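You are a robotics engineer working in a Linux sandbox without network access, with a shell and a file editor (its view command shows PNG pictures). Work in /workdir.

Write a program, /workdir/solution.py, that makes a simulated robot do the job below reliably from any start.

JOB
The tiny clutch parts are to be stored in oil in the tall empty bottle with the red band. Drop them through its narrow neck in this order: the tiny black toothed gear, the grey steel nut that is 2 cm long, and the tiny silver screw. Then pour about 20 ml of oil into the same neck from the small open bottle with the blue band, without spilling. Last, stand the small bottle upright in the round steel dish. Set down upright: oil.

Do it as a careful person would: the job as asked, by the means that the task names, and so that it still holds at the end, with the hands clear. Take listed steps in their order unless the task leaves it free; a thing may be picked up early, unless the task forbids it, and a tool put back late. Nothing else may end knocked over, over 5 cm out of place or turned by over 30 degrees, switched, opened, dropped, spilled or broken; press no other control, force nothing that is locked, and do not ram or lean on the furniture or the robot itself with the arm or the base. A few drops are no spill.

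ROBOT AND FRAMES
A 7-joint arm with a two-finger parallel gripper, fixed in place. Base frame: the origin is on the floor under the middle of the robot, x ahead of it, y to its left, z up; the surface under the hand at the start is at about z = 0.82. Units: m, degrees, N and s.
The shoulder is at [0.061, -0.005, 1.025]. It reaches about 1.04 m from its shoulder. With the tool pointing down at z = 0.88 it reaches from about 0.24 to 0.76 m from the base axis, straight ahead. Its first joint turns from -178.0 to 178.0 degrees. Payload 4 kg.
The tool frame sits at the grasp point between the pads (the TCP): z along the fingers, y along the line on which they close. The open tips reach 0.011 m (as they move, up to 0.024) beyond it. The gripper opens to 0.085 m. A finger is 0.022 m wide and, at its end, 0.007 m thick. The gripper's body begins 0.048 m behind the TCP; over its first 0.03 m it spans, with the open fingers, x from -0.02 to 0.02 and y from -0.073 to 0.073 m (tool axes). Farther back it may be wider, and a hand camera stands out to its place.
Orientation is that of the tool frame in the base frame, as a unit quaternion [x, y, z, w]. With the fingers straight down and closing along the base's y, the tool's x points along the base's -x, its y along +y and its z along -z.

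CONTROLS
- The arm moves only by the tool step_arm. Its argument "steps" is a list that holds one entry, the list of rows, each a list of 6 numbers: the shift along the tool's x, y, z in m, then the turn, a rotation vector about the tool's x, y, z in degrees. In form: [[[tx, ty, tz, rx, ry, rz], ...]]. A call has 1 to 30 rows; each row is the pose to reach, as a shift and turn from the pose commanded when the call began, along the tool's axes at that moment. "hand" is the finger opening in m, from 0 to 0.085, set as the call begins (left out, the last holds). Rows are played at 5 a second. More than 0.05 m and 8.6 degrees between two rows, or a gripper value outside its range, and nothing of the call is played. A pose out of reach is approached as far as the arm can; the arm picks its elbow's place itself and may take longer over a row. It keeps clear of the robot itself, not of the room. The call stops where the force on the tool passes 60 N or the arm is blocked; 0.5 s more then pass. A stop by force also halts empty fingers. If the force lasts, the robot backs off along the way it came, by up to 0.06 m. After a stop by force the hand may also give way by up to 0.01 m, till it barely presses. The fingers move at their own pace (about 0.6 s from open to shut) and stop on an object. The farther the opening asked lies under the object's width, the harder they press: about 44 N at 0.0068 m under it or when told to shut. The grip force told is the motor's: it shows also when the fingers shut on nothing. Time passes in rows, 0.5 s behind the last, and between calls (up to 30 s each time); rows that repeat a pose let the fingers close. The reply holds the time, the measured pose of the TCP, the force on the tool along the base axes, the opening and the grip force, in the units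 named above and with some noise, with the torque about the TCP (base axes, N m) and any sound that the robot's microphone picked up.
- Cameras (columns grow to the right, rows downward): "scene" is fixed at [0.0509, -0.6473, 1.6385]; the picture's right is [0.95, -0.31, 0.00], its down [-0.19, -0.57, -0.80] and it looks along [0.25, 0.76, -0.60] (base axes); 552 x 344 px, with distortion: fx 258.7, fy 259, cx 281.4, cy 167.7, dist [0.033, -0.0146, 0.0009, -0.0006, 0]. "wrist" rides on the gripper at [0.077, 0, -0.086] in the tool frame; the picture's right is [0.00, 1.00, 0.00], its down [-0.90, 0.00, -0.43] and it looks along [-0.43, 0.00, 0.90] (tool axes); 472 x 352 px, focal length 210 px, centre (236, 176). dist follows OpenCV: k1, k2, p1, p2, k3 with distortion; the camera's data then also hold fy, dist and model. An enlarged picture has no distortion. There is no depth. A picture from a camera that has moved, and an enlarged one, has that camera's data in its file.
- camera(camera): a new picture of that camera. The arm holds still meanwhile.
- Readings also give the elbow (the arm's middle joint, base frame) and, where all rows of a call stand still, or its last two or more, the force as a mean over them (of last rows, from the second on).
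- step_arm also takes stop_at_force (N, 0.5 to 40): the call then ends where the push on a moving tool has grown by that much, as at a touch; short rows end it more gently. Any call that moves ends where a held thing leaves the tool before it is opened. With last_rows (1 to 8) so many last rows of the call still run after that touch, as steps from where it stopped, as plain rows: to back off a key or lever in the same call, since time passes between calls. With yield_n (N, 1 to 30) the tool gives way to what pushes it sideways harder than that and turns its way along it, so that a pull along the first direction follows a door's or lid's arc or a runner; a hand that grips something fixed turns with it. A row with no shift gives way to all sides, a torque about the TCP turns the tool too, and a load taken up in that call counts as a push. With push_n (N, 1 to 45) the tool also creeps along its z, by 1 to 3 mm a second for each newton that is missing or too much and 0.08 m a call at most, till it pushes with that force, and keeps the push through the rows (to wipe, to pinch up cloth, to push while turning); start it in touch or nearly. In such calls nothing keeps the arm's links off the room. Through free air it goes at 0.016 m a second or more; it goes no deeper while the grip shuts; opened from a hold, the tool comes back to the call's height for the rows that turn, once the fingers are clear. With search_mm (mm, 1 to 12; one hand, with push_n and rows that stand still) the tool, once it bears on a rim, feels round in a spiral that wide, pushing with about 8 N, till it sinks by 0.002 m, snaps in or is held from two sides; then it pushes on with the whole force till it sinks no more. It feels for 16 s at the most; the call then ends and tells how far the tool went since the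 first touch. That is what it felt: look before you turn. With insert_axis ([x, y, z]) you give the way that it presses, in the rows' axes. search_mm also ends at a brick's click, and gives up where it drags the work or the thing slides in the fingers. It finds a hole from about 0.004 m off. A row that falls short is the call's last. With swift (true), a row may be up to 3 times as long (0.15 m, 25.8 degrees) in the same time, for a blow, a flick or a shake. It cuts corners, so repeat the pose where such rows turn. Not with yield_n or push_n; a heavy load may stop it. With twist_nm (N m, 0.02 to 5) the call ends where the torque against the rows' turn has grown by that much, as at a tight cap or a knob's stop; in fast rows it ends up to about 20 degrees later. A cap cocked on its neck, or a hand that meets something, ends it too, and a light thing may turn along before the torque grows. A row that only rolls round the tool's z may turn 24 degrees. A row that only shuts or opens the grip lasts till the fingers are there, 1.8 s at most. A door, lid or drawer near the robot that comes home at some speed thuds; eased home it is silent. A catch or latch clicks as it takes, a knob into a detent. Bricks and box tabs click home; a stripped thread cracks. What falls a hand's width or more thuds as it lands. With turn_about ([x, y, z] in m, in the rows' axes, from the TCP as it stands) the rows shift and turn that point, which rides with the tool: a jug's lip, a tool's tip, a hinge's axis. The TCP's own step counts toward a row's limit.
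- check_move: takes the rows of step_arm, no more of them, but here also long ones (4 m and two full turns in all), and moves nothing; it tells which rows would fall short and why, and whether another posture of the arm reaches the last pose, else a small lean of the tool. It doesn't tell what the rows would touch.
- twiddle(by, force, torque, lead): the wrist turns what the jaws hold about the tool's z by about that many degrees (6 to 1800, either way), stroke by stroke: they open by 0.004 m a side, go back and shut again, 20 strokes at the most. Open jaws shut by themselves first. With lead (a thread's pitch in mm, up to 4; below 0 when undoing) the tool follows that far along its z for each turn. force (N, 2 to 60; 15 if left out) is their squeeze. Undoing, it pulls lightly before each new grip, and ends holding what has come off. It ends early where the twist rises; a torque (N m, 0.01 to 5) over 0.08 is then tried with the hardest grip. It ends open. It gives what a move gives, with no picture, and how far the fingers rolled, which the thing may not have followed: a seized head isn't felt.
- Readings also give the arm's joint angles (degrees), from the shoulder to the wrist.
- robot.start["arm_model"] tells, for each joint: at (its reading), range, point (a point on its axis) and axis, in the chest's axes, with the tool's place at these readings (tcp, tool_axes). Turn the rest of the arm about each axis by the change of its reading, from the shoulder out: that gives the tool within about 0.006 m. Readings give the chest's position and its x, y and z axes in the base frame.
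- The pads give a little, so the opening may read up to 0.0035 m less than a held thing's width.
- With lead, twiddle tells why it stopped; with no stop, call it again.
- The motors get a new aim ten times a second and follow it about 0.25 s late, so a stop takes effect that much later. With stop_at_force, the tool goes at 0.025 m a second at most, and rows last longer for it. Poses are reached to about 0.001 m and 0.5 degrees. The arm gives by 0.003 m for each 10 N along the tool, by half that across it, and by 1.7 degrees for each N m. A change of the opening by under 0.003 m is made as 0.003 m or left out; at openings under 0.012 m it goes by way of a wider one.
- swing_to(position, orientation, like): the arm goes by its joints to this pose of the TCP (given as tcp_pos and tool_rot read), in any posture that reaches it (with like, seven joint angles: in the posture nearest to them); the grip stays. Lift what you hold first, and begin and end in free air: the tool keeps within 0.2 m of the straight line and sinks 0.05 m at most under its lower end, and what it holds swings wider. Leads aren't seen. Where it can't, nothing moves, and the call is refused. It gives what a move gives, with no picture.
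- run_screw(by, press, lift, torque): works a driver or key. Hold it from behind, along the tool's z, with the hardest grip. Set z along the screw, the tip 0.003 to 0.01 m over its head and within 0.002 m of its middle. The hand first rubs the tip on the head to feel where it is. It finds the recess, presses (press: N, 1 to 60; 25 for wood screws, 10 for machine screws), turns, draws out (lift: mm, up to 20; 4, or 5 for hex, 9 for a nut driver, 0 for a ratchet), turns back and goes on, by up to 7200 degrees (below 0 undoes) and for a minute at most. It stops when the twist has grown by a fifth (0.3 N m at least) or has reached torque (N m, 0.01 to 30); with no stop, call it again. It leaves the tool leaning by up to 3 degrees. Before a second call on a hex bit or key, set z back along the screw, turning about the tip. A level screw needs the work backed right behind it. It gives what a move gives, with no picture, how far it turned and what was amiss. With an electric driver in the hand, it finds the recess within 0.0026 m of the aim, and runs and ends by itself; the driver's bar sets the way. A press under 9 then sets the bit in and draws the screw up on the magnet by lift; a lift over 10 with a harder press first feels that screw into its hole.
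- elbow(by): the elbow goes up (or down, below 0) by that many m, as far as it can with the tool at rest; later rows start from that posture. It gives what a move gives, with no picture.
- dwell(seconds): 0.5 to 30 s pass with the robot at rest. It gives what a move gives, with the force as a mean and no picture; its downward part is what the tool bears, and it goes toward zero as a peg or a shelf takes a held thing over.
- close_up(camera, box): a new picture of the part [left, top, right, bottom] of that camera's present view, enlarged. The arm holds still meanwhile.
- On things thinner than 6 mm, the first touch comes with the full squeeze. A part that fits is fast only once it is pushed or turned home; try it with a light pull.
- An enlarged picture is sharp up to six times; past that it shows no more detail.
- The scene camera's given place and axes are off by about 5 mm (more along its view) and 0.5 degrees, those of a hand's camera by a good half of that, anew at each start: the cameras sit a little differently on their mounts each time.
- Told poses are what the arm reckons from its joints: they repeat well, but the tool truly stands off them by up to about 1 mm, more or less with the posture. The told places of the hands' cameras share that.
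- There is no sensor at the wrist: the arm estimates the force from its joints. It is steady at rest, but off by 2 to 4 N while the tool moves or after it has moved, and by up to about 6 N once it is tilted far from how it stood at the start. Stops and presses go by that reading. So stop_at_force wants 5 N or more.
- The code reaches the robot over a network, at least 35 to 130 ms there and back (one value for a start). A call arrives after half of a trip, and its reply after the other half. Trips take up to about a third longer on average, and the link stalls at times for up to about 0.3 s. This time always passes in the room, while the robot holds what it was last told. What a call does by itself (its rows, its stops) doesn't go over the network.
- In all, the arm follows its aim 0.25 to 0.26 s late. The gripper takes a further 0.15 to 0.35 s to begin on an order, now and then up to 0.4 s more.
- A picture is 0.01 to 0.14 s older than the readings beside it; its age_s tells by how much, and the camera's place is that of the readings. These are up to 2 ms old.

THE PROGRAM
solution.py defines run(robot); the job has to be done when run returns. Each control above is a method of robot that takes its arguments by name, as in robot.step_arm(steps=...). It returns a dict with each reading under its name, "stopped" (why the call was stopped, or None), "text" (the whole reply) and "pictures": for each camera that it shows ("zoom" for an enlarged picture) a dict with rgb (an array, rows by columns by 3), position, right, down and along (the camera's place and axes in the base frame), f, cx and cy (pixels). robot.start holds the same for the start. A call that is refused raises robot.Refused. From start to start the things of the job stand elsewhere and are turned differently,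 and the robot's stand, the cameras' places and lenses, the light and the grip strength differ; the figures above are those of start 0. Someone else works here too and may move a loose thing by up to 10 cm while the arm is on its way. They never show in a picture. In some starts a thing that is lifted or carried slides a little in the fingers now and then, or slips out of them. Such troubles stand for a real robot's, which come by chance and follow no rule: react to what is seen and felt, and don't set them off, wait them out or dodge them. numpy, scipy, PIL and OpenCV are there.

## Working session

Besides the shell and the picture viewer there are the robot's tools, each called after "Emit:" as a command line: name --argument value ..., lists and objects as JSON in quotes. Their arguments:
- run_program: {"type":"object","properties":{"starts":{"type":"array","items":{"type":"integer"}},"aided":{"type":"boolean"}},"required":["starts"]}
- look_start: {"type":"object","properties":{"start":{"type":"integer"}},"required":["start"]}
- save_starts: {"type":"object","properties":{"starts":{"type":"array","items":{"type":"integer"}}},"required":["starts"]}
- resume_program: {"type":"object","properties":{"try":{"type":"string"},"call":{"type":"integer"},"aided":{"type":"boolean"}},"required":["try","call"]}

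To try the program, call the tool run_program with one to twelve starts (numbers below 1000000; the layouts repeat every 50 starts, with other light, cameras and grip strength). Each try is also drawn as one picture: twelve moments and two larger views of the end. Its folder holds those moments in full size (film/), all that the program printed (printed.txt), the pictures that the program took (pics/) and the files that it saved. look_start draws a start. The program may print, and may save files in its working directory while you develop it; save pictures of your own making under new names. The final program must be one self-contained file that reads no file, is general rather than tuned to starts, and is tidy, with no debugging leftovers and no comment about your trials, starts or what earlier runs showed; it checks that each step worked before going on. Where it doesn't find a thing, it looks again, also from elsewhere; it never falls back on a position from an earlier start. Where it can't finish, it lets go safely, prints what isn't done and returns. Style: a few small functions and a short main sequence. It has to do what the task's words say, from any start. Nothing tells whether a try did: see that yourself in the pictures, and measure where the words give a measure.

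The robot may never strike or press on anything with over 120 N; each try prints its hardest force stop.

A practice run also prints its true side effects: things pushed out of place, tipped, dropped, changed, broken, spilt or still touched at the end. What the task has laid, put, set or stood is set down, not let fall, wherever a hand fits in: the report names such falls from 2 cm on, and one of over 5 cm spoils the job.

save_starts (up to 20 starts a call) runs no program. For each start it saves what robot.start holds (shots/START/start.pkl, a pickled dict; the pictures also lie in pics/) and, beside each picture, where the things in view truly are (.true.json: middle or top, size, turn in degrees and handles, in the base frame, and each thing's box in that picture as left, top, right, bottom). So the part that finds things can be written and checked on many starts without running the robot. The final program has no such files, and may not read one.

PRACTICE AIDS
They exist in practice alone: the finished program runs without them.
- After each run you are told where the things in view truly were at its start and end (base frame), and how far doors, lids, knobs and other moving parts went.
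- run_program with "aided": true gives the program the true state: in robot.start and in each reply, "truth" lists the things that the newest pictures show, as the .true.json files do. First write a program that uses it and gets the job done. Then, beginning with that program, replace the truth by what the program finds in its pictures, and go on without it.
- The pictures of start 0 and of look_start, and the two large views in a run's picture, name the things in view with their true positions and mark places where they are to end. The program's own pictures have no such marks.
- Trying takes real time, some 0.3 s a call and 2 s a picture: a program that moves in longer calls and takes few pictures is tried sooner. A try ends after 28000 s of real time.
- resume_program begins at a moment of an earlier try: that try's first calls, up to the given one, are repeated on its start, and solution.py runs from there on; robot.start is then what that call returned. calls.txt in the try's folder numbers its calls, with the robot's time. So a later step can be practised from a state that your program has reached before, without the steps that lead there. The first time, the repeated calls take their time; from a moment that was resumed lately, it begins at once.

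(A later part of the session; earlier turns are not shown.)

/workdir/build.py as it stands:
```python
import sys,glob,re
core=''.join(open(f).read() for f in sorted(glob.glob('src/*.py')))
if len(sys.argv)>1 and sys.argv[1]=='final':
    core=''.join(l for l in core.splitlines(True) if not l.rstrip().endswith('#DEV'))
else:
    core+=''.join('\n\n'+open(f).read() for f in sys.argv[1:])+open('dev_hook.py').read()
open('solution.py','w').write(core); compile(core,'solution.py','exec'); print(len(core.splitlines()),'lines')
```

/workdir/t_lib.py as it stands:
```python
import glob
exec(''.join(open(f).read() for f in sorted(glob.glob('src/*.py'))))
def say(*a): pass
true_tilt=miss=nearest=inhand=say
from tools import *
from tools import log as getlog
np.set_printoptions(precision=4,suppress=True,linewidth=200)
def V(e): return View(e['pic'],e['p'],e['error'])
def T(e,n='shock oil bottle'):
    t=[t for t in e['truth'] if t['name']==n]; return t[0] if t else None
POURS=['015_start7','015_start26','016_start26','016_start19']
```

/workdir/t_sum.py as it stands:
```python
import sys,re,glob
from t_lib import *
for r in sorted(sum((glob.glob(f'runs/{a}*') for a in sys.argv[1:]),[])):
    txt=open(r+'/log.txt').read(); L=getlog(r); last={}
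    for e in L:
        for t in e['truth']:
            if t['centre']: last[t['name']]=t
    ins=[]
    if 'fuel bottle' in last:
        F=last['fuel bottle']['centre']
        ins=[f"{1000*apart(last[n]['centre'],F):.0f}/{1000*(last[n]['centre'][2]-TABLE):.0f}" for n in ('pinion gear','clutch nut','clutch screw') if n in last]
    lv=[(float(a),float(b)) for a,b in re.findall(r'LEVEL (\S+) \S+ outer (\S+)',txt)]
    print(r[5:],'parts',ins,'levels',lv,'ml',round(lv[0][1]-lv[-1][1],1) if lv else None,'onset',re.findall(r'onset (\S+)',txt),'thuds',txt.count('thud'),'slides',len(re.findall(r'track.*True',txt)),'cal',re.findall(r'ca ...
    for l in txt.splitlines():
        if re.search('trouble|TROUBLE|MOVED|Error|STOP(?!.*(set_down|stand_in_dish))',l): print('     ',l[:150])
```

```bash
cd /workdir && cat runs/058*/log.txt runs/059*/log.txt | cut -c1-160
```

```text
start 0.0049 5.1
  sight tall bottle 1 [0.9395] 84 [ 2.5 -1.3] -6.8
  drop 0.0049 clutch screw off neck [ 1.  0. 91.]
  heard 7 thud
  sight tall bottle 1 [1.0074] 90 [ 0.  -0.1] -6.2
[('fuel bottle', [0.506, -0.177, 0.904]), ('clutch screw', [0.509, -0.193, 0.826])]
end 13 277.2
start 0.0048 5
  sight tall bottle 1 [0.9193] 86 [1.4 3.6] 0.3
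  drop 0.0048 clutch screw off neck [-3.  2. 90.]
  heard 6 thud
  sight tall bottle 1 [1.006] 90 [1.6 3.8] 0.9
[('fuel bottle', [0.537, 0.168, 0.904]), ('clutch screw', [0.514, 0.168, 0.826])]
end 12 332.3
```

```bash
cd /workdir && python build.py && cp -r src src_v7
```

```text
1075 lines
```

Emit:
run_program --starts '[402,403,406,412,414,419,422,425,431,436,439,441]' --aided true

```text
start 402: the program ran to its end; ended at 395 s after 290 calls; force stops 0; side effects: none; picture: runs/060_start402/film.png
truly, at the start (base frame, m): fuel bottle middle [0.506, -0.175, 0.904], turned 87.0 degrees; shock oil bottle middle [0.515, 0.304, 0.864], turned 9.0 degrees; steel parts dish middle [0.577, -0.294, 0.832], turned -14.0 degrees
truly, at the end (base frame, m): fuel bottle middle [0.506, -0.175, 0.904], turned 87.0 degrees; shock oil bottle middle [0.577, -0.293, 0.868], turned 56.0 degrees; steel parts dish middle [0.577, -0.294, 0.832], turned -14.0 degrees; nitro engine middle [0.702, -0.087, 0.865], turned -110.0 degrees; bench scale tare button middle [0.694, -0.42, 0.839], slid to -0.0 (shut 0.0, open 0.002); bench scale middle [0.78, -0.365, 0.829], turned -90.0 degrees; shop rag middle [0.662, -0.567, 0.823], its own corners [[0.558, -0.469, 0.823], [0.563, -0.666, 0.823], [0.761, -0.662, 0.824], [0.756, -0.465, 0.823]], 100% lying open; tyre sander switch middle [0.916, -0.325, 0.888], slid to 0.0 (shut 0.0, open 0.012); clutch shoe middle [0.667, 0.096, 0.822], turned -51.0 degrees
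truly, parts that move: rear belt pulley turns from 0 (shut) to 360 (open) degrees: 1.9 at the start, 1.9 to 1.9 on the way, 1.9 at the end; rear left suspension arm turns from 0 (shut) to 4 (open) degrees: -0 at the start, -0 to -0 on the way, -0 at the end; bench scale tare button slides from 0 (shut) to 2 (open) mm: -0 at the start, -0 to -0 on the way, -0 at the end; front left suspension arm turns from 0 (shut) to 4 (open) degrees: -0 at the start, -0 to -0 on the way, -0 at the end; front belt pulley turns from 0 (shut) to 360 (open) degrees: 1.4 at the start, 1.4 to 1.4 on the way, 1.4 at the end; tank lid turns from 0 (shut) to 85 (open) degrees: -0 at the start, -0 to -0 on the way, -0 at the end; front right suspension arm turns from 0 (shut) to 4 (open) degrees: -0 at the start, -0 to -0 on the way, -0 at the end; tyre sander switch slides from 0 (shut) to 12 (open) mm: 0 at the start, 0 to 0 on the way, 0 at the end

start 403: the program ran to its end; ended at 407 s after 299 calls; force stops 0; side effects: none; picture: runs/060_start403/film.png
truly, at the start (base frame, m): fuel bottle middle [0.473, 0.177, 0.904], turned -148.0 degrees; shock oil bottle middle [0.385, 0.199, 0.864], turned -162.0 degrees; steel parts dish middle [0.612, -0.254, 0.832], turned 69.0 degrees
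truly, at the end (base frame, m): fuel bottle middle [0.473, 0.177, 0.904], turned -148.0 degrees; shock oil bottle middle [0.612, -0.253, 0.868], turned 143.0 degrees; steel parts dish middle [0.612, -0.254, 0.832], turned 69.0 degrees; nitro engine middle [0.752, -0.137, 0.865], turned -110.0 degrees; clutch shoe middle [0.717, 0.046, 0.822], turned -51.0 degrees; thrust ring middle [0.742, 0.034, 0.821], turned -90.0 degrees; rear foam wheel middle [0.809, 0.004, 0.85], turned -57.0 degrees; cup washer middle [0.733, 0.051, 0.821], turned -90.0 degrees; clutch shoe middle [0.719, 0.072, 0.822], turned -54.0 degrees; bench scale middle [0.83, -0.415, 0.829], turned -90.0 degrees; clutch bell middle [0.772, 0.058, 0.833], turned -90.0 degrees; rear left suspension arm middle [0.833, 0.021, 0.839], turned to -0.0 degrees (shut 0.0, open 4.0); rear belt pulley middle [0.817, 0.057, 0.852], turned to 1.9 degrees (shut 0.0, open 360.0); flywheel middle [0.745, 0.096, 0.826], turned -54.0 degrees
truly, parts that move: front left suspension arm turns from 0 (shut) to 4 (open) degrees: -0 at the start, -0 to -0 on the way, -0 at the end; tank lid turns from 0 (shut) to 85 (open) degrees: -0 at the start, -0 to -0 on the way, -0 at the end; front right suspension arm turns from 0 (shut) to 4 (open) degrees: -0 at the start, -0 to -0 on the way, -0 at the end; rear belt pulley turns from 0 (shut) to 360 (open) degrees: 1.9 at the start, 1.9 to 1.9 on the way, 1.9 at the end; bench scale tare button slides from 0 (shut) to 2 (open) mm: -0 at the start, -0 to -0 on the way, -0 at the end; rear left suspension arm turns from 0 (shut) to 4 (open) degrees: -0 at the start, -0 to -0 on the way, -0 at the end; front left steering knuckle turns from -18 (shut) to 18 (open) degrees: -0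 at the start, -0 to -0 on the way, -0 at the end; front belt pulley turns from 0 (shut) to 360 (open) degrees: 1.4 at the start, 1.4 to 1.4 on the way, 1.4 at the end

start 406: the program ran to its end; ended at 371 s after 280 calls; force stops 0; side effects: none; picture: runs/060_start406/film.png
truly, at the start (base frame, m): fuel bottle middle [0.447, 0.177, 0.904], turned 81.0 degrees; shock oil bottle middle [0.41, 0.099, 0.864], turned 120.0 degrees; steel parts dish middle [0.516, -0.362, 0.832], turned 13.0 degrees; front foam wheel middle [0.566, 0.223, 0.85], turned -57.0 degrees; exhaust coupler middle [0.605, 0.165, 0.833], turned -90.0 degrees; exhaust coupler middle [0.617, 0.15, 0.833], turned -90.0 degrees
truly, at the end (base frame, m): fuel bottle middle [0.447, 0.177, 0.904], turned 81.0 degrees; shock oil bottle middle [0.516, -0.363, 0.868], turned 57.0 degrees; steel parts dish middle [0.516, -0.362, 0.832], turned 13.0 degrees; bench scale tare button middle [0.644, -0.47, 0.839], slid to -0.0 (shut 0.0, open 0.002); nitro engine middle [0.652, -0.137, 0.865], turned -110.0 degrees; bench scale middle [0.73, -0.415, 0.829], turned -90.0 degrees; shop rag middle [0.612, -0.617, 0.823], its own corners [[0.508, -0.519, 0.823], [0.513, -0.716, 0.823], [0.711, -0.712, 0.824], [0.706, -0.515, 0.823]], 100% lying open
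truly, parts that move: front left suspension arm turns from 0 (shut) to 4 (open) degrees: -0 at the start, -0 to -0 on the way, -0 at the end; front belt pulley turns from 0 (shut) to 360 (open) degrees: 1.4 at the start, 1.4 to 1.4 on the way, 1.4 at the end; tank lid turns from 0 (shut) to 85 (open) degrees: -0 at the start, -0 to -0 on the way, -0 at the end; front right suspension arm turns from 0 (shut) to 4 (open) degrees: -0 at the start, -0 to -0 on the way, -0 at the end; rear belt pulley turns from 0 (shut) to 360 (open) degrees: 1.9 at the start, 1.9 to 1.9 on the way, 1.9 at the end; brake lever turns from 0 (shut) to 25 (open) degrees: -0 at the start, -0 to -0 on the way, -0 at the end; rear left suspension arm turns from 0 (shut) to 4 (open) degrees: -0 at the start, -0 to -0 on the way, -0 at the end; sanding arm turns from 0 (shut) to 18 (open) degrees: -0 at the start, -0 to -0 on the way, -0 at the end

start 412: the program ran to its end; ended at 354 s after 278 calls; force stops 0; side effects: none; picture: runs/060_start412/film.png
truly, at the start (base frame, m): fuel bottle middle [0.352, 0.08, 0.904], turned -107.0 degrees; shock oil bottle middle [0.412, 0.254, 0.864], turned 12.0 degrees; steel parts dish middle [0.569, -0.237, 0.832], turned 176.0 degrees
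truly, at the end (base frame, m): fuel bottle middle [0.352, 0.08, 0.904], turned -107.0 degrees; shock oil bottle middle [0.569, -0.237, 0.868], turned -48.0 degrees; steel parts dish middle [0.569, -0.237, 0.832], turned 176.0 degrees; nitro engine middle [0.702, -0.137, 0.865], turned -110.0 degrees; clutch shoe middle [0.667, 0.046, 0.822], turned -51.0 degrees; thrust ring middle [0.692, 0.034, 0.821], turned -90.0 degrees; rear foam wheel middle [0.759, 0.004, 0.85], turned -57.0 degrees; cup washer middle [0.683, 0.051, 0.821], turned -90.0 degrees; clutch shoe middle [0.669, 0.072, 0.822], turned -54.0 degrees; clutch bell middle [0.722, 0.058, 0.833], turned -90.0 degrees; bench scale middle [0.78, -0.415, 0.829], turned -90.0 degrees; rear left suspension arm middle [0.783, 0.021, 0.839], turned to -0.0 degrees (shut 0.0, open 4.0); flywheel middle [0.695, 0.096, 0.826], turned -54.0 degrees
truly, parts that move: front left suspension arm turns from 0 (shut) to 4 (open) degrees: -0 at the start, -0 to -0 on the way, -0 at the end; rear belt pulley turns from 0 (shut) to 360 (open) degrees: 1.9 at the start, 1.9 to 1.9 on the way, 1.9 at the end; rear left suspension arm turns from 0 (shut) to 4 (open) degrees: -0 at the start, -0 to -0 on the way, -0 at the end; tank lid turns from 0 (shut) to 85 (open) degrees: -0 at the start, -0 to -0 on the way, -0 at the end; front right suspension arm turns from 0 (shut) to 4 (open) degrees: -0 at the start, -0 to -0 on the way, -0 at the end; bench scale tare button slides from 0 (shut) to 2 (open) mm: -0 at the start, -0 to -0 on the way, -0 at the end; front belt pulley turns from 0 (shut) to 360 (open) degrees: 1.4 at the start, 1.4 to 1.4 on the way, 1.4 at the end; front left steering knuckle turns from -18 (shut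) to 18 (open) degrees: -0 at the start, -0 to -0 on the way, -0 at the end

start 414: the program ran to its end; ended at 358 s after 271 calls; force stops 0; side effects: none; picture: runs/060_start414/film.png
truly, at the start (base frame, m): pinion gear middle [0.604, 0.039, 0.824], turned -90.0 degrees; fuel bottle middle [0.298, -0.006, 0.904], turned 25.0 degrees; clutch nut middle [0.619, 0.054, 0.83], turned -80.0 degrees; shock oil bottle middle [0.465, 0.199, 0.864], turned -163.0 degrees; steel parts dish middle [0.503, -0.384, 0.832], turned 71.0 degrees
truly, at the end (base frame, m): fuel bottle middle [0.298, -0.006, 0.904], turned 25.0 degrees; shock oil bottle middle [0.504, -0.382, 0.868], turned 130.0 degrees; steel parts dish middle [0.503, -0.384, 0.832], turned 71.0 degrees; nitro engine middle [0.652, -0.187, 0.865], turned -110.0 degrees; bench scale middle [0.73, -0.465, 0.829], turned -90.0 degrees; clutch shoe middle [0.617, -0.004, 0.822], turned -51.0 degrees; rear foam wheel middle [0.709, -0.046, 0.85], turned -57.0 degrees; thrust ring middle [0.642, -0.016, 0.821], turned -90.0 degrees; shop rag middle [0.612, -0.667, 0.823], its own corners [[0.508, -0.569, 0.823], [0.512, -0.766, 0.823], [0.711, -0.762, 0.824], [0.706, -0.565, 0.823]], 100% lying open
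truly, parts that move: front left steering knuckle turns from -18 (shut) to 18 (open) degrees: -0 at the start, -0 to -0 on the way, -0 at the end; front belt pulley turns from 0 (shut) to 360 (open) degrees: 1.4 at the start, 1.4 to 1.4 on the way, 1.4 at the end; front left suspension arm turns from 0 (shut) to 4 (open) degrees: -0 at the start, -0 to -0 on the way, -0 at the end; front left tie rod turns from -20 (shut) to 20 (open) degrees: 0 at the start, 0 to 0 on the way, 0 at the end; front right suspension arm turns from 0 (shut) to 4 (open) degrees: -0 at the start, -0 to -0 on the way, -0 at the end; rear belt pulley turns from 0 (shut) to 360 (open) degrees: 1.9 at the start, 1.9 to 1.9 on the way, 1.9 at the end; tank lid turns from 0 (shut) to 85 (open) degrees: -0 at the start, -0 to -0 on the way, -0 at the end; brake lever turns from 0 (shut) to 25 (open) degrees: -0 at the start, -0 to -0 on the way, -0 at the end

start 419: the program ran to its end; ended at 338 s after 257 calls; force stops 0; side effects: none; picture: runs/060_start419/film.png
truly, at the start (base frame, m): fuel bottle middle [0.325, -0.114, 0.904], turned -145.0 degrees; shock oil bottle middle [0.445, 0.24, 0.864], turned 162.0 degrees; steel parts dish middle [0.528, -0.27, 0.832], turned -21.0 degrees
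truly, at the end (base frame, m): fuel bottle middle [0.325, -0.114, 0.904], turned -145.0 degrees; shock oil bottle middle [0.529, -0.268, 0.868], turned 100.0 degrees; steel parts dish middle [0.528, -0.27, 0.832], turned -21.0 degrees; nitro engine middle [0.652, -0.137, 0.865], turned -110.0 degrees; clutch shoe middle [0.617, 0.046, 0.822], turned -51.0 degrees; bench scale middle [0.73, -0.415, 0.829], turned -90.0 degrees; thrust ring middle [0.642, 0.034, 0.821], turned -90.0 degrees; rear foam wheel middle [0.709, 0.004, 0.85], turned -57.0 degrees; cup washer middle [0.633, 0.051, 0.821], turned -90.0 degrees; clutch shoe middle [0.619, 0.073, 0.822], turned -54.0 degrees; clutch bell middle [0.672, 0.058, 0.833], turned -90.0 degrees; rear left suspension arm middle [0.733, 0.021, 0.839], turned to -0.0 degrees (shut 0.0, open 4.0); rear belt pulley middle [0.717, 0.058, 0.852], turned to 1.9 degrees (shut 0.0, open 360.0); flywheel middle [0.645, 0.097, 0.826], turned -54.0 degrees
truly, parts that move: front left steering knuckle turns from -18 (shut) to 18 (open) degrees: -0 at the start, -0 to -0 on the way, -0 at the end; front belt pulley turns from 0 (shut) to 360 (open) degrees: 1.4 at the start, 1.4 to 1.4 on the way, 1.4 at the end; front left suspension arm turns from 0 (shut) to 4 (open) degrees: -0 at the start, -0 to -0 on the way, -0 at the end; tank lid turns from 0 (shut) to 85 (open) degrees: -0 at the start, -0 to -0 on the way, -0 at the end; rear belt pulley turns from 0 (shut) to 360 (open) degrees: 1.9 at the start, 1.9 to 1.9 on the way, 1.9 at the end; brake lever turns from 0 (shut) to 25 (open) degrees: -0 at the start, -0 to -0 on the way, -0 at the end; rear left suspension arm turns from 0 (shut) to 4 (open) degrees: -0 at the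 start, -0 to -0 on the way, -0 at the end; front left tie rod turns from -20 (shut) to 20 (open) degrees: 0 at the start, 0 to 0 on the way, 0 at the end

start 422: the program ran to its end; ended at 370 s after 282 calls; force stops 0; side effects: none; picture: runs/060_start422/film.png
truly, at the start (base frame, m): fuel bottle middle [0.519, -0.031, 0.904], turned -173.0 degrees; clutch nut middle [0.669, 0.104, 0.83], turned -80.0 degrees; shock oil bottle middle [0.314, 0.006, 0.864], turned 54.0 degrees; steel parts dish middle [0.564, -0.385, 0.832], turned -48.0 degrees
truly, at the end (base frame, m): fuel bottle middle [0.519, -0.031, 0.904], turned -173.0 degrees; shock oil bottle middle [0.563, -0.385, 0.868], turned -15.0 degrees; steel parts dish middle [0.564, -0.385, 0.832], turned -48.0 degrees; nitro engine middle [0.702, -0.137, 0.865], turned -110.0 degrees; bench scale middle [0.78, -0.415, 0.829], turned -90.0 degrees; shop rag middle [0.662, -0.617, 0.823], its own corners [[0.558, -0.519, 0.823], [0.563, -0.716, 0.823], [0.761, -0.712, 0.824], [0.756, -0.515, 0.823]], 100% lying open
truly, parts that move: front belt pulley turns from 0 (shut) to 360 (open) degrees: 1.4 at the start, 1.4 to 1.4 on the way, 1.4 at the end; rear belt pulley turns from 0 (shut) to 360 (open) degrees: 1.9 at the start, 1.9 to 1.9 on the way, 1.9 at the end; rear left suspension arm turns from 0 (shut) to 4 (open) degrees: -0 at the start, -0 to -0 on the way, -0 at the end; bench scale tare button slides from 0 (shut) to 2 (open) mm: -0 at the start, -0 to -0 on the way, -0 at the end; tank lid turns from 0 (shut) to 85 (open) degrees: -0 at the start, -0 to -0 on the way, -0 at the end; front left tie rod turns from -20 (shut) to 20 (open) degrees: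 0 at the start, 0 to 0 on the way, 0 at the end; front left steering knuckle turns from -18 (shut) to 18 (open) degrees: -0 at the start, -0 to -0 on the way, -0 at the end; tyre warmer dial turns from 0 (shut) to 90 (open) degrees: 0 at the start, 0 to 0 on the way, 0 at the end

start 425: the program ran to its end; ended at 372 s after 270 calls; force stops 0; side effects: none; picture: runs/060_start425/film.png
truly, at the start (base frame, m): fuel bottle middle [0.473, 0.041, 0.904], turned 154.0 degrees; shock oil bottle middle [0.426, 0.33, 0.864], turned -151.0 degrees; steel parts dish middle [0.542, -0.159, 0.832], turned 152.0 degrees
truly, at the end (base frame, m): fuel bottle middle [0.473, 0.042, 0.904], turned 155.0 degrees; shock oil bottle middle [0.542, -0.16, 0.868], turned -98.0 degrees; steel parts dish middle [0.542, -0.159, 0.832], turned 152.0 degrees; nitro engine middle [0.702, -0.137, 0.865], turned -110.0 degrees; clutch shoe middle [0.667, 0.046, 0.822], turned -51.0 degrees; cup washer middle [0.683, 0.051, 0.821], turned -90.0 degrees; clutch shoe middle [0.669, 0.072, 0.822], turned -54.0 degrees; rear foam wheel middle [0.759, 0.004, 0.85], turned -57.0 degrees; clutch bell middle [0.722, 0.058, 0.833], turned -90.0 degrees; flywheel middle [0.695, 0.096, 0.826], turned -54.0 degrees; rear left suspension arm middle [0.783, 0.021, 0.839], turned to -0.0 degrees (shut 0.0, open 4.0); battery box lid middle [0.718, 0.16, 0.86], turned -57.0 degrees; front foam wheel middle [0.616, 0.223, 0.85], turned -57.0 degrees
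truly, parts that move: front belt pulley turns from 0 (shut) to 360 (open) degrees: 1.4 at the start, 1.4 to 1.4 on the way, 1.4 at the end; front left suspension arm turns from 0 (shut) to 4 (open) degrees: -0 at the start, -0 to -0 on the way, -0 at the end; rear belt pulley turns from 0 (shut) to 360 (open) degrees: 1.9 at the start, 1.9 to 1.9 on the way, 1.9 at the end; tank lid turns from 0 (shut) to 85 (open) degrees: -0 at the start, -0 to -0 on the way, -0 at the end; rear left suspension arm turns from 0 (shut) to 4 (open) degrees: -0 at the start, -0 to -0 on the way, -0 at the end; front right suspension arm turns from 0 (shut) to 4 (open) degrees: -0 at the start, -0 to -0 on the way, -0 at the end; front right steering knuckle turns from -18 (shut) to 18 (open) degrees: -0 at the start, -0 to -0 on the way, -0 at the end; front left steering knuckle turns from -18 (shut) to 18 (open) degrees: -0 at the start, -0 to -0 on the way, -0 at the end

start 431: the program ran to its end; ended at 350 s after 266 calls; force stops 0; side effects: none; picture: runs/060_start431/film.png
truly, at the start (base frame, m): fuel bottle middle [0.38, -0.154, 0.904], turned -176.0 degrees; shock oil bottle middle [0.494, 0.203, 0.864], turned -169.0 degrees; steel parts dish middle [0.553, -0.333, 0.832], turned 58.0 degrees
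truly, at the end (base frame, m): fuel bottle middle [0.38, -0.154, 0.904], turned -176.0 degrees; shock oil bottle middle [0.552, -0.334, 0.868], turned 131.0 degrees; steel parts dish middle [0.553, -0.333, 0.832], turned 58.0 degrees; nitro engine middle [0.702, -0.137, 0.865], turned -110.0 degrees; bench scale middle [0.78, -0.415, 0.829], turned -90.0 degrees; shop rag middle [0.663, -0.617, 0.823], its own corners [[0.558, -0.519, 0.823], [0.563, -0.716, 0.823], [0.761, -0.712, 0.824], [0.757, -0.515, 0.823]], 100% lying open; clutch shoe middle [0.667, 0.046, 0.822], turned -51.0 degrees
truly, parts that move: front belt pulley turns from 0 (shut) to 360 (open) degrees: 1.4 at the start, 1.4 to 1.4 on the way, 1.4 at the end; rear belt pulley turns from 0 (shut) to 360 (open) degrees: 1.9 at the start, 1.9 to 1.9 on the way, 1.9 at the end; tank lid turns from 0 (shut) to 85 (open) degrees: -0 at the start, -0 to -0 on the way, -0 at the end; rear left suspension arm turns from 0 (shut) to 4 (open) degrees: -0 at the start, -0 to -0 on the way, -0 at the end; bench scale tare button slides from 0 (shut) to 2 (open) mm: -0 at the start, -0 to -0 on the way, -0 at the end; front left steering knuckle turns from -18 (shut) to 18 (open) degrees: -0 at the start, -0 to -0 on the way, -0 at the end; front left tie rod turns from -20 (shut) to 20 (open) degrees: 0 at the start, 0 to 0 on the way, 0 at the end; front left suspension arm turns from 0 (shut) to 4 (open) degrees: -0 at the start, -0 to -0 on the way, -0 at the end

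start 436: the program ran to its end; ended at 418 s after 303 calls; force stops 0; side effects: none; picture: runs/060_start436/film.png
truly, at the start (base frame, m): fuel bottle middle [0.339, 0.148, 0.904], turned -48.0 degrees; shock oil bottle middle [0.384, 0.007, 0.864], turned 139.0 degrees; steel parts dish middle [0.549, -0.17, 0.832], turned 140.0 degrees
truly, at the end (base frame, m): fuel bottle middle [0.339, 0.148, 0.904], turned -48.0 degrees; shock oil bottle middle [0.549, -0.173, 0.868], turned 111.0 degrees; steel parts dish middle [0.549, -0.17, 0.832], turned 140.0 degrees; nitro engine middle [0.702, -0.137, 0.865], turned -110.0 degrees; clutch shoe middle [0.667, 0.046, 0.822], turned -51.0 degrees; thrust ring middle [0.692, 0.034, 0.821], turned -90.0 degrees; cup washer middle [0.683, 0.051, 0.821], turned -90.0 degrees; clutch shoe middle [0.669, 0.073, 0.822], turned -54.0 degrees; rear foam wheel middle [0.759, 0.004, 0.85], turned -57.0 degrees; clutch bell middle [0.722, 0.058, 0.833], turned -90.0 degrees; flywheel middle [0.695, 0.097, 0.826], turned -54.0 degrees; rear belt pulley middle [0.767, 0.058, 0.852], turned to 1.9 degrees (shut 0.0, open 360.0); rear left suspension arm middle [0.783, 0.021, 0.839], turned to -0.0 degrees (shut 0.0, open 4.0); battery box lid middle [0.717, 0.161, 0.86], turned -57.0 degrees
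truly, parts that move: front left suspension arm turns from 0 (shut) to 4 (open) degrees: -0 at the start, -0 to -0 on the way, -0 at the end; front belt pulley turns from 0 (shut) to 360 (open) degrees: 1.4 at the start, 1.4 to 1.4 on the way, 1.4 at the end; tank lid turns from 0 (shut) to 85 (open) degrees: -0 at the start, -0 to -0 on the way, -0 at the end; rear belt pulley turns from 0 (shut) to 360 (open) degrees: 1.9 at the start, 1.9 to 1.9 on the way, 1.9 at the end; rear left suspension arm turns from 0 (shut) to 4 (open) degrees: -0 at the start, -0 to -0 on the way, -0 at the end; brake lever turns from 0 (shut) to 25 (open) degrees: -0 at the start, -0 to -0 on the way, -0 at the end; front left steering knuckle turns from -18 (shut) to 18 (open) degrees: -0 at the start, -0 to -0 on the way, -0 at the end; front left tie rod turns from -20 (shut) to 20 (open) degrees: 0 at the start, 0 to 0 on the way, 0 at the end

start 439: the program ran to its end; ended at 378 s after 280 calls; force stops 0; side effects: none; picture: runs/060_start439/film.png
truly, at the start (base frame, m): fuel bottle middle [0.336, -0.194, 0.904], turned 178.0 degrees; shock oil bottle middle [0.429, -0.099, 0.864], turned -174.0 degrees; steel parts dish middle [0.574, -0.405, 0.832], turned -70.0 degrees
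truly, at the end (base frame, m): fuel bottle middle [0.336, -0.194, 0.904], turned 178.0 degrees; shock oil bottle middle [0.575, -0.404, 0.868], turned 162.0 degrees; steel parts dish middle [0.574, -0.405, 0.832], turned -70.0 degrees; nitro engine middle [0.702, -0.187, 0.865], turned -110.0 degrees; bench scale middle [0.78, -0.465, 0.829], turned -90.0 degrees; shop rag middle [0.662, -0.667, 0.823], its own corners [[0.558, -0.569, 0.823], [0.562, -0.766, 0.823], [0.761, -0.762, 0.824], [0.756, -0.565, 0.823]], 100% lying open; rear foam wheel middle [0.759, -0.046, 0.85], turned -57.0 degrees; clutch shoe middle [0.667, -0.004, 0.822], turned -51.0 degrees; thrust ring middle [0.692, -0.016, 0.821], turned -90.0 degrees
truly, parts that move: tank lid turns from 0 (shut) to 85 (open) degrees: -0 at the start, -0 to -0 on the way, -0 at the end; rear belt pulley turns from 0 (shut) to 360 (open) degrees: 1.9 at the start, 1.9 to 1.9 on the way, 1.9 at the end; rear left suspension arm turns from 0 (shut) to 4 (open) degrees: -0 at the start, -0 to -0 on the way, -0 at the end; front belt pulley turns from 0 (shut) to 360 (open) degrees: 1.4 at the start, 1.4 to 1.4 on the way, 1.4 at the end; front left suspension arm turns from 0 (shut) to 4 (open) degrees: -0 at the start, -0 to -0 on the way, -0 at the end; front right suspension arm turns from 0 (shut) to 4 (open) degrees: -0 at the start, -0 to -0 on the way, -0 at the end; front left tie rod turns from -20 (shut) to 20 (open) degrees: 0 at the start, 0 to 0 on the way, 0 at the end; front left steering knuckle turns from -18 (shut) to 18 (open) degrees: -0 at the start, -0 to -0 on the way, -0 at the end

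start 441: the program ran to its end; ended at 452 s after 320 calls; force stops 0; side effects: none; picture: runs/060_start441/film.png
truly, at the start (base frame, m): fuel bottle middle [0.532, -0.133, 0.904], turned -85.0 degrees; shock oil bottle middle [0.554, 0.389, 0.864], turned -121.0 degrees; steel parts dish middle [0.615, -0.372, 0.832], turned 71.0 degrees
truly, at the end (base frame, m): fuel bottle middle [0.532, -0.133, 0.904], turned -85.0 degrees; shock oil bottle middle [0.613, -0.374, 0.868], turned 164.0 degrees; steel parts dish middle [0.615, -0.372, 0.832], turned 71.0 degrees; nitro engine middle [0.752, -0.137, 0.865], turned -110.0 degrees; bench scale middle [0.83, -0.415, 0.829], turned -90.0 degrees; shop rag middle [0.712, -0.617, 0.823], its own corners [[0.608, -0.519, 0.823], [0.613, -0.716, 0.823], [0.811, -0.712, 0.824], [0.806, -0.515, 0.823]], 100% lying open
truly, parts that move: rear belt pulley turns from 0 (shut) to 360 (open) degrees: 1.9 at the start, 1.9 to 1.9 on the way, 1.9 at the end; front belt pulley turns from 0 (shut) to 360 (open) degrees: 1.4 at the start, 1.4 to 1.4 on the way, 1.4 at the end; rear left suspension arm turns from 0 (shut) to 4 (open) degrees: -0 at the start, -0 to -0 on the way, -0 at the end; front left suspension arm turns from 0 (shut) to 4 (open) degrees: -0 at the start, -0 to -0 on the way, -0 at the end; tank lid turns from 0 (shut) to 85 (open) degrees: -0 at the start, -0 to -0 on the way, -0 at the end; front right suspension arm turns from 0 (shut) to 4 (open) degrees: -0 at the start, -0 to -0 on the way, -0 at the end; front left steering knuckle turns from -18 (shut) to 18 (open) degrees: -0 at the start, -0 to -0 on the way, -0 at the end; front left tie rod turns from -20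 (shut) to 20 (open) degrees: 0 at the start, 0 to 0 on the way, 0 at the end
```

```bash
cd /workdir && python t_sum.py 060 | sed 's/levels \[\] ml None//' | grep -v "MOVED.*pinion" | cut -c1-150; grep -h "gripped screw" runs/060*/log.txt | awk '{print $3, $4}' | tr '\n' ';'; python t_check.py 060 | awk '{printf "%s %s; ", $1, $NF}'
```

```text
060_start402 parts ['0/8', '1/23', '11/6']  onset ['79'] thuds 3 slides 0 cal ['0.07098 6'] end 290 395.2
060_start403 parts ['5/8', '21/8', '7/6']  onset ['80'] thuds 3 slides 0 cal ['0.1656 6'] end 299 407.1
060_start406 parts ['0/8', '14/14', '18/6']  onset ['77'] thuds 3 slides 0 cal ['0.1119 6'] end 280 371.3
060_start412 parts ['1/8', '20/8', '22/6']  onset ['83'] thuds 3 slides 0 cal ['0.1007 6'] end 278 354.2
060_start414 parts ['1/8', '19/8', '21/6']  onset ['81'] thuds 3 slides 0 cal ['0.09917 6'] end 271 357.7
060_start419 parts ['4/8', '16/8', '20/6']  onset ['75'] thuds 3 slides 0 cal ['0.1419 6'] end 257 338
060_start422 parts ['0/8', '25/14', '22/6']  onset ['84'] thuds 3 slides 0 cal ['0.08953 6'] end 282 370
060_start425 parts ['2/8', '16/8', '26/7']  onset ['81'] thuds 3 slides 2 cal ['0.1223 6'] end 270 371.4
060_start431 parts ['0/8', '1/23', '25/8']  onset ['76'] thuds 3 slides 0 cal ['0.1093 6'] end 266 349.6
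060_start436 parts ['13/8', '17/14', '25/6']  onset ['76'] thuds 4 slides 1 cal ['0.1154 6'] end 303 418.1
        STOP 66 play<travel<drop<bring_over_neck<store_part stopped in row 11: the held thing left the tool; the commanded pose is [0.4713, 0.145, 1.0
        trouble what the fingers held slipped out
        STOP 86 play<rise<travel<drop<bring_over_neck stopped in row 3: the held thing left the tool; the commanded pose is  [0.4929, 0.0939, 0.9322]
        trouble what the fingers held slipped out
060_start439 parts ['1/8', '17/8', '23/6']  onset ['83'] thuds 3 slides 1 cal ['0.113 6'] end 280 378.3
        MOVED 90 clutch nut [0.669, 0.054, 0.83] [0.625, 0.109, 0.83]
060_start441 parts ['1/8', '9/14', '24/6']  onset ['78'] thuds 3 slides 0 cal ['0.12 6'] end 320 451.4
        STOP 170 play<pick<bring_over_neck<store_part stopped in row 5: the held thing left the tool; the commanded pose is  [0.6305, 0.1172, 0.877]
        trouble what the fingers held slipped out
0.0057 34;0.0048 26.5;0.0047 32.9;0.0056 25.6;0.0052 40.4;0.0048 25.6;0.0046 17.7;0.0049 32.1;0.0058 36.3;0.0048 29.8;0.0056 24;0.0056 30.2;0.0051 29.3;060_start402 21.7; 060_start403 21.1; 060_start406 21.0; 060_start412 18.2; 060_start414 21.0; 060_start419 18.5; 060_start422 19.9; 060_start425 21.5; 060_start431 20.7; 060_start436 20.4; 060_start439 21.7; 060_start441 20.8; mean 1.106494878734946; 
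```

```bash
cd /workdir; python build.py final && cp solution.py sol_final_v7.py && awk 'length>120' solution.py; grep -n -E "say\(|DEV|open\(|truth|pickle|import " solution.py; grep -n "#" solution.py | grep -v -- "-----" | cut -c1-150; sed -n '/^def bring_over_neck/,/^def store_part/p' solution.py; md5sum solution.py
```

```text
972 lines
6:from collections import namedtuple
7:from itertools import product
9:import cv2
10:import numpy as np
11:from scipy.optimize import least_squares
12:from scipy.spatial.transform import Rotation as Rot
14:# the robot
22:# the table, the things and how they are handled
308:# how the ring shows, its measures, the zoom to see it with, and the vessel's outline as (radius, height) steps
314:# the rings that give each vessel away from afar
613:# points on the outline of the opened fingers and of the links above them, in the tool frame
748:        arm.part_place = arm.part_place + [0.03, 0.065, 0]  # the next search looks from other places
899:            to_lip = np.interp(tilt, [75, 79], [4.0, 2.5])  # a steeper neck takes longer to fill
def bring_over_neck(arm, part, blob):
    """Take the part and drop it; return whether it fell over the neck, be it by a slip."""
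    try:
        drop(arm, pick(arm, part, blob))
        return True
    except Slip:
        return apart(arm.pose.point, arm.places[TALL]) < 0.02
    except Trouble:
        if arm.holding:
            raise
        shove(arm, blob.point)
        return False


def store_part(arm, part):
092792494bef86686456c7e04b58403d  solution.py
```

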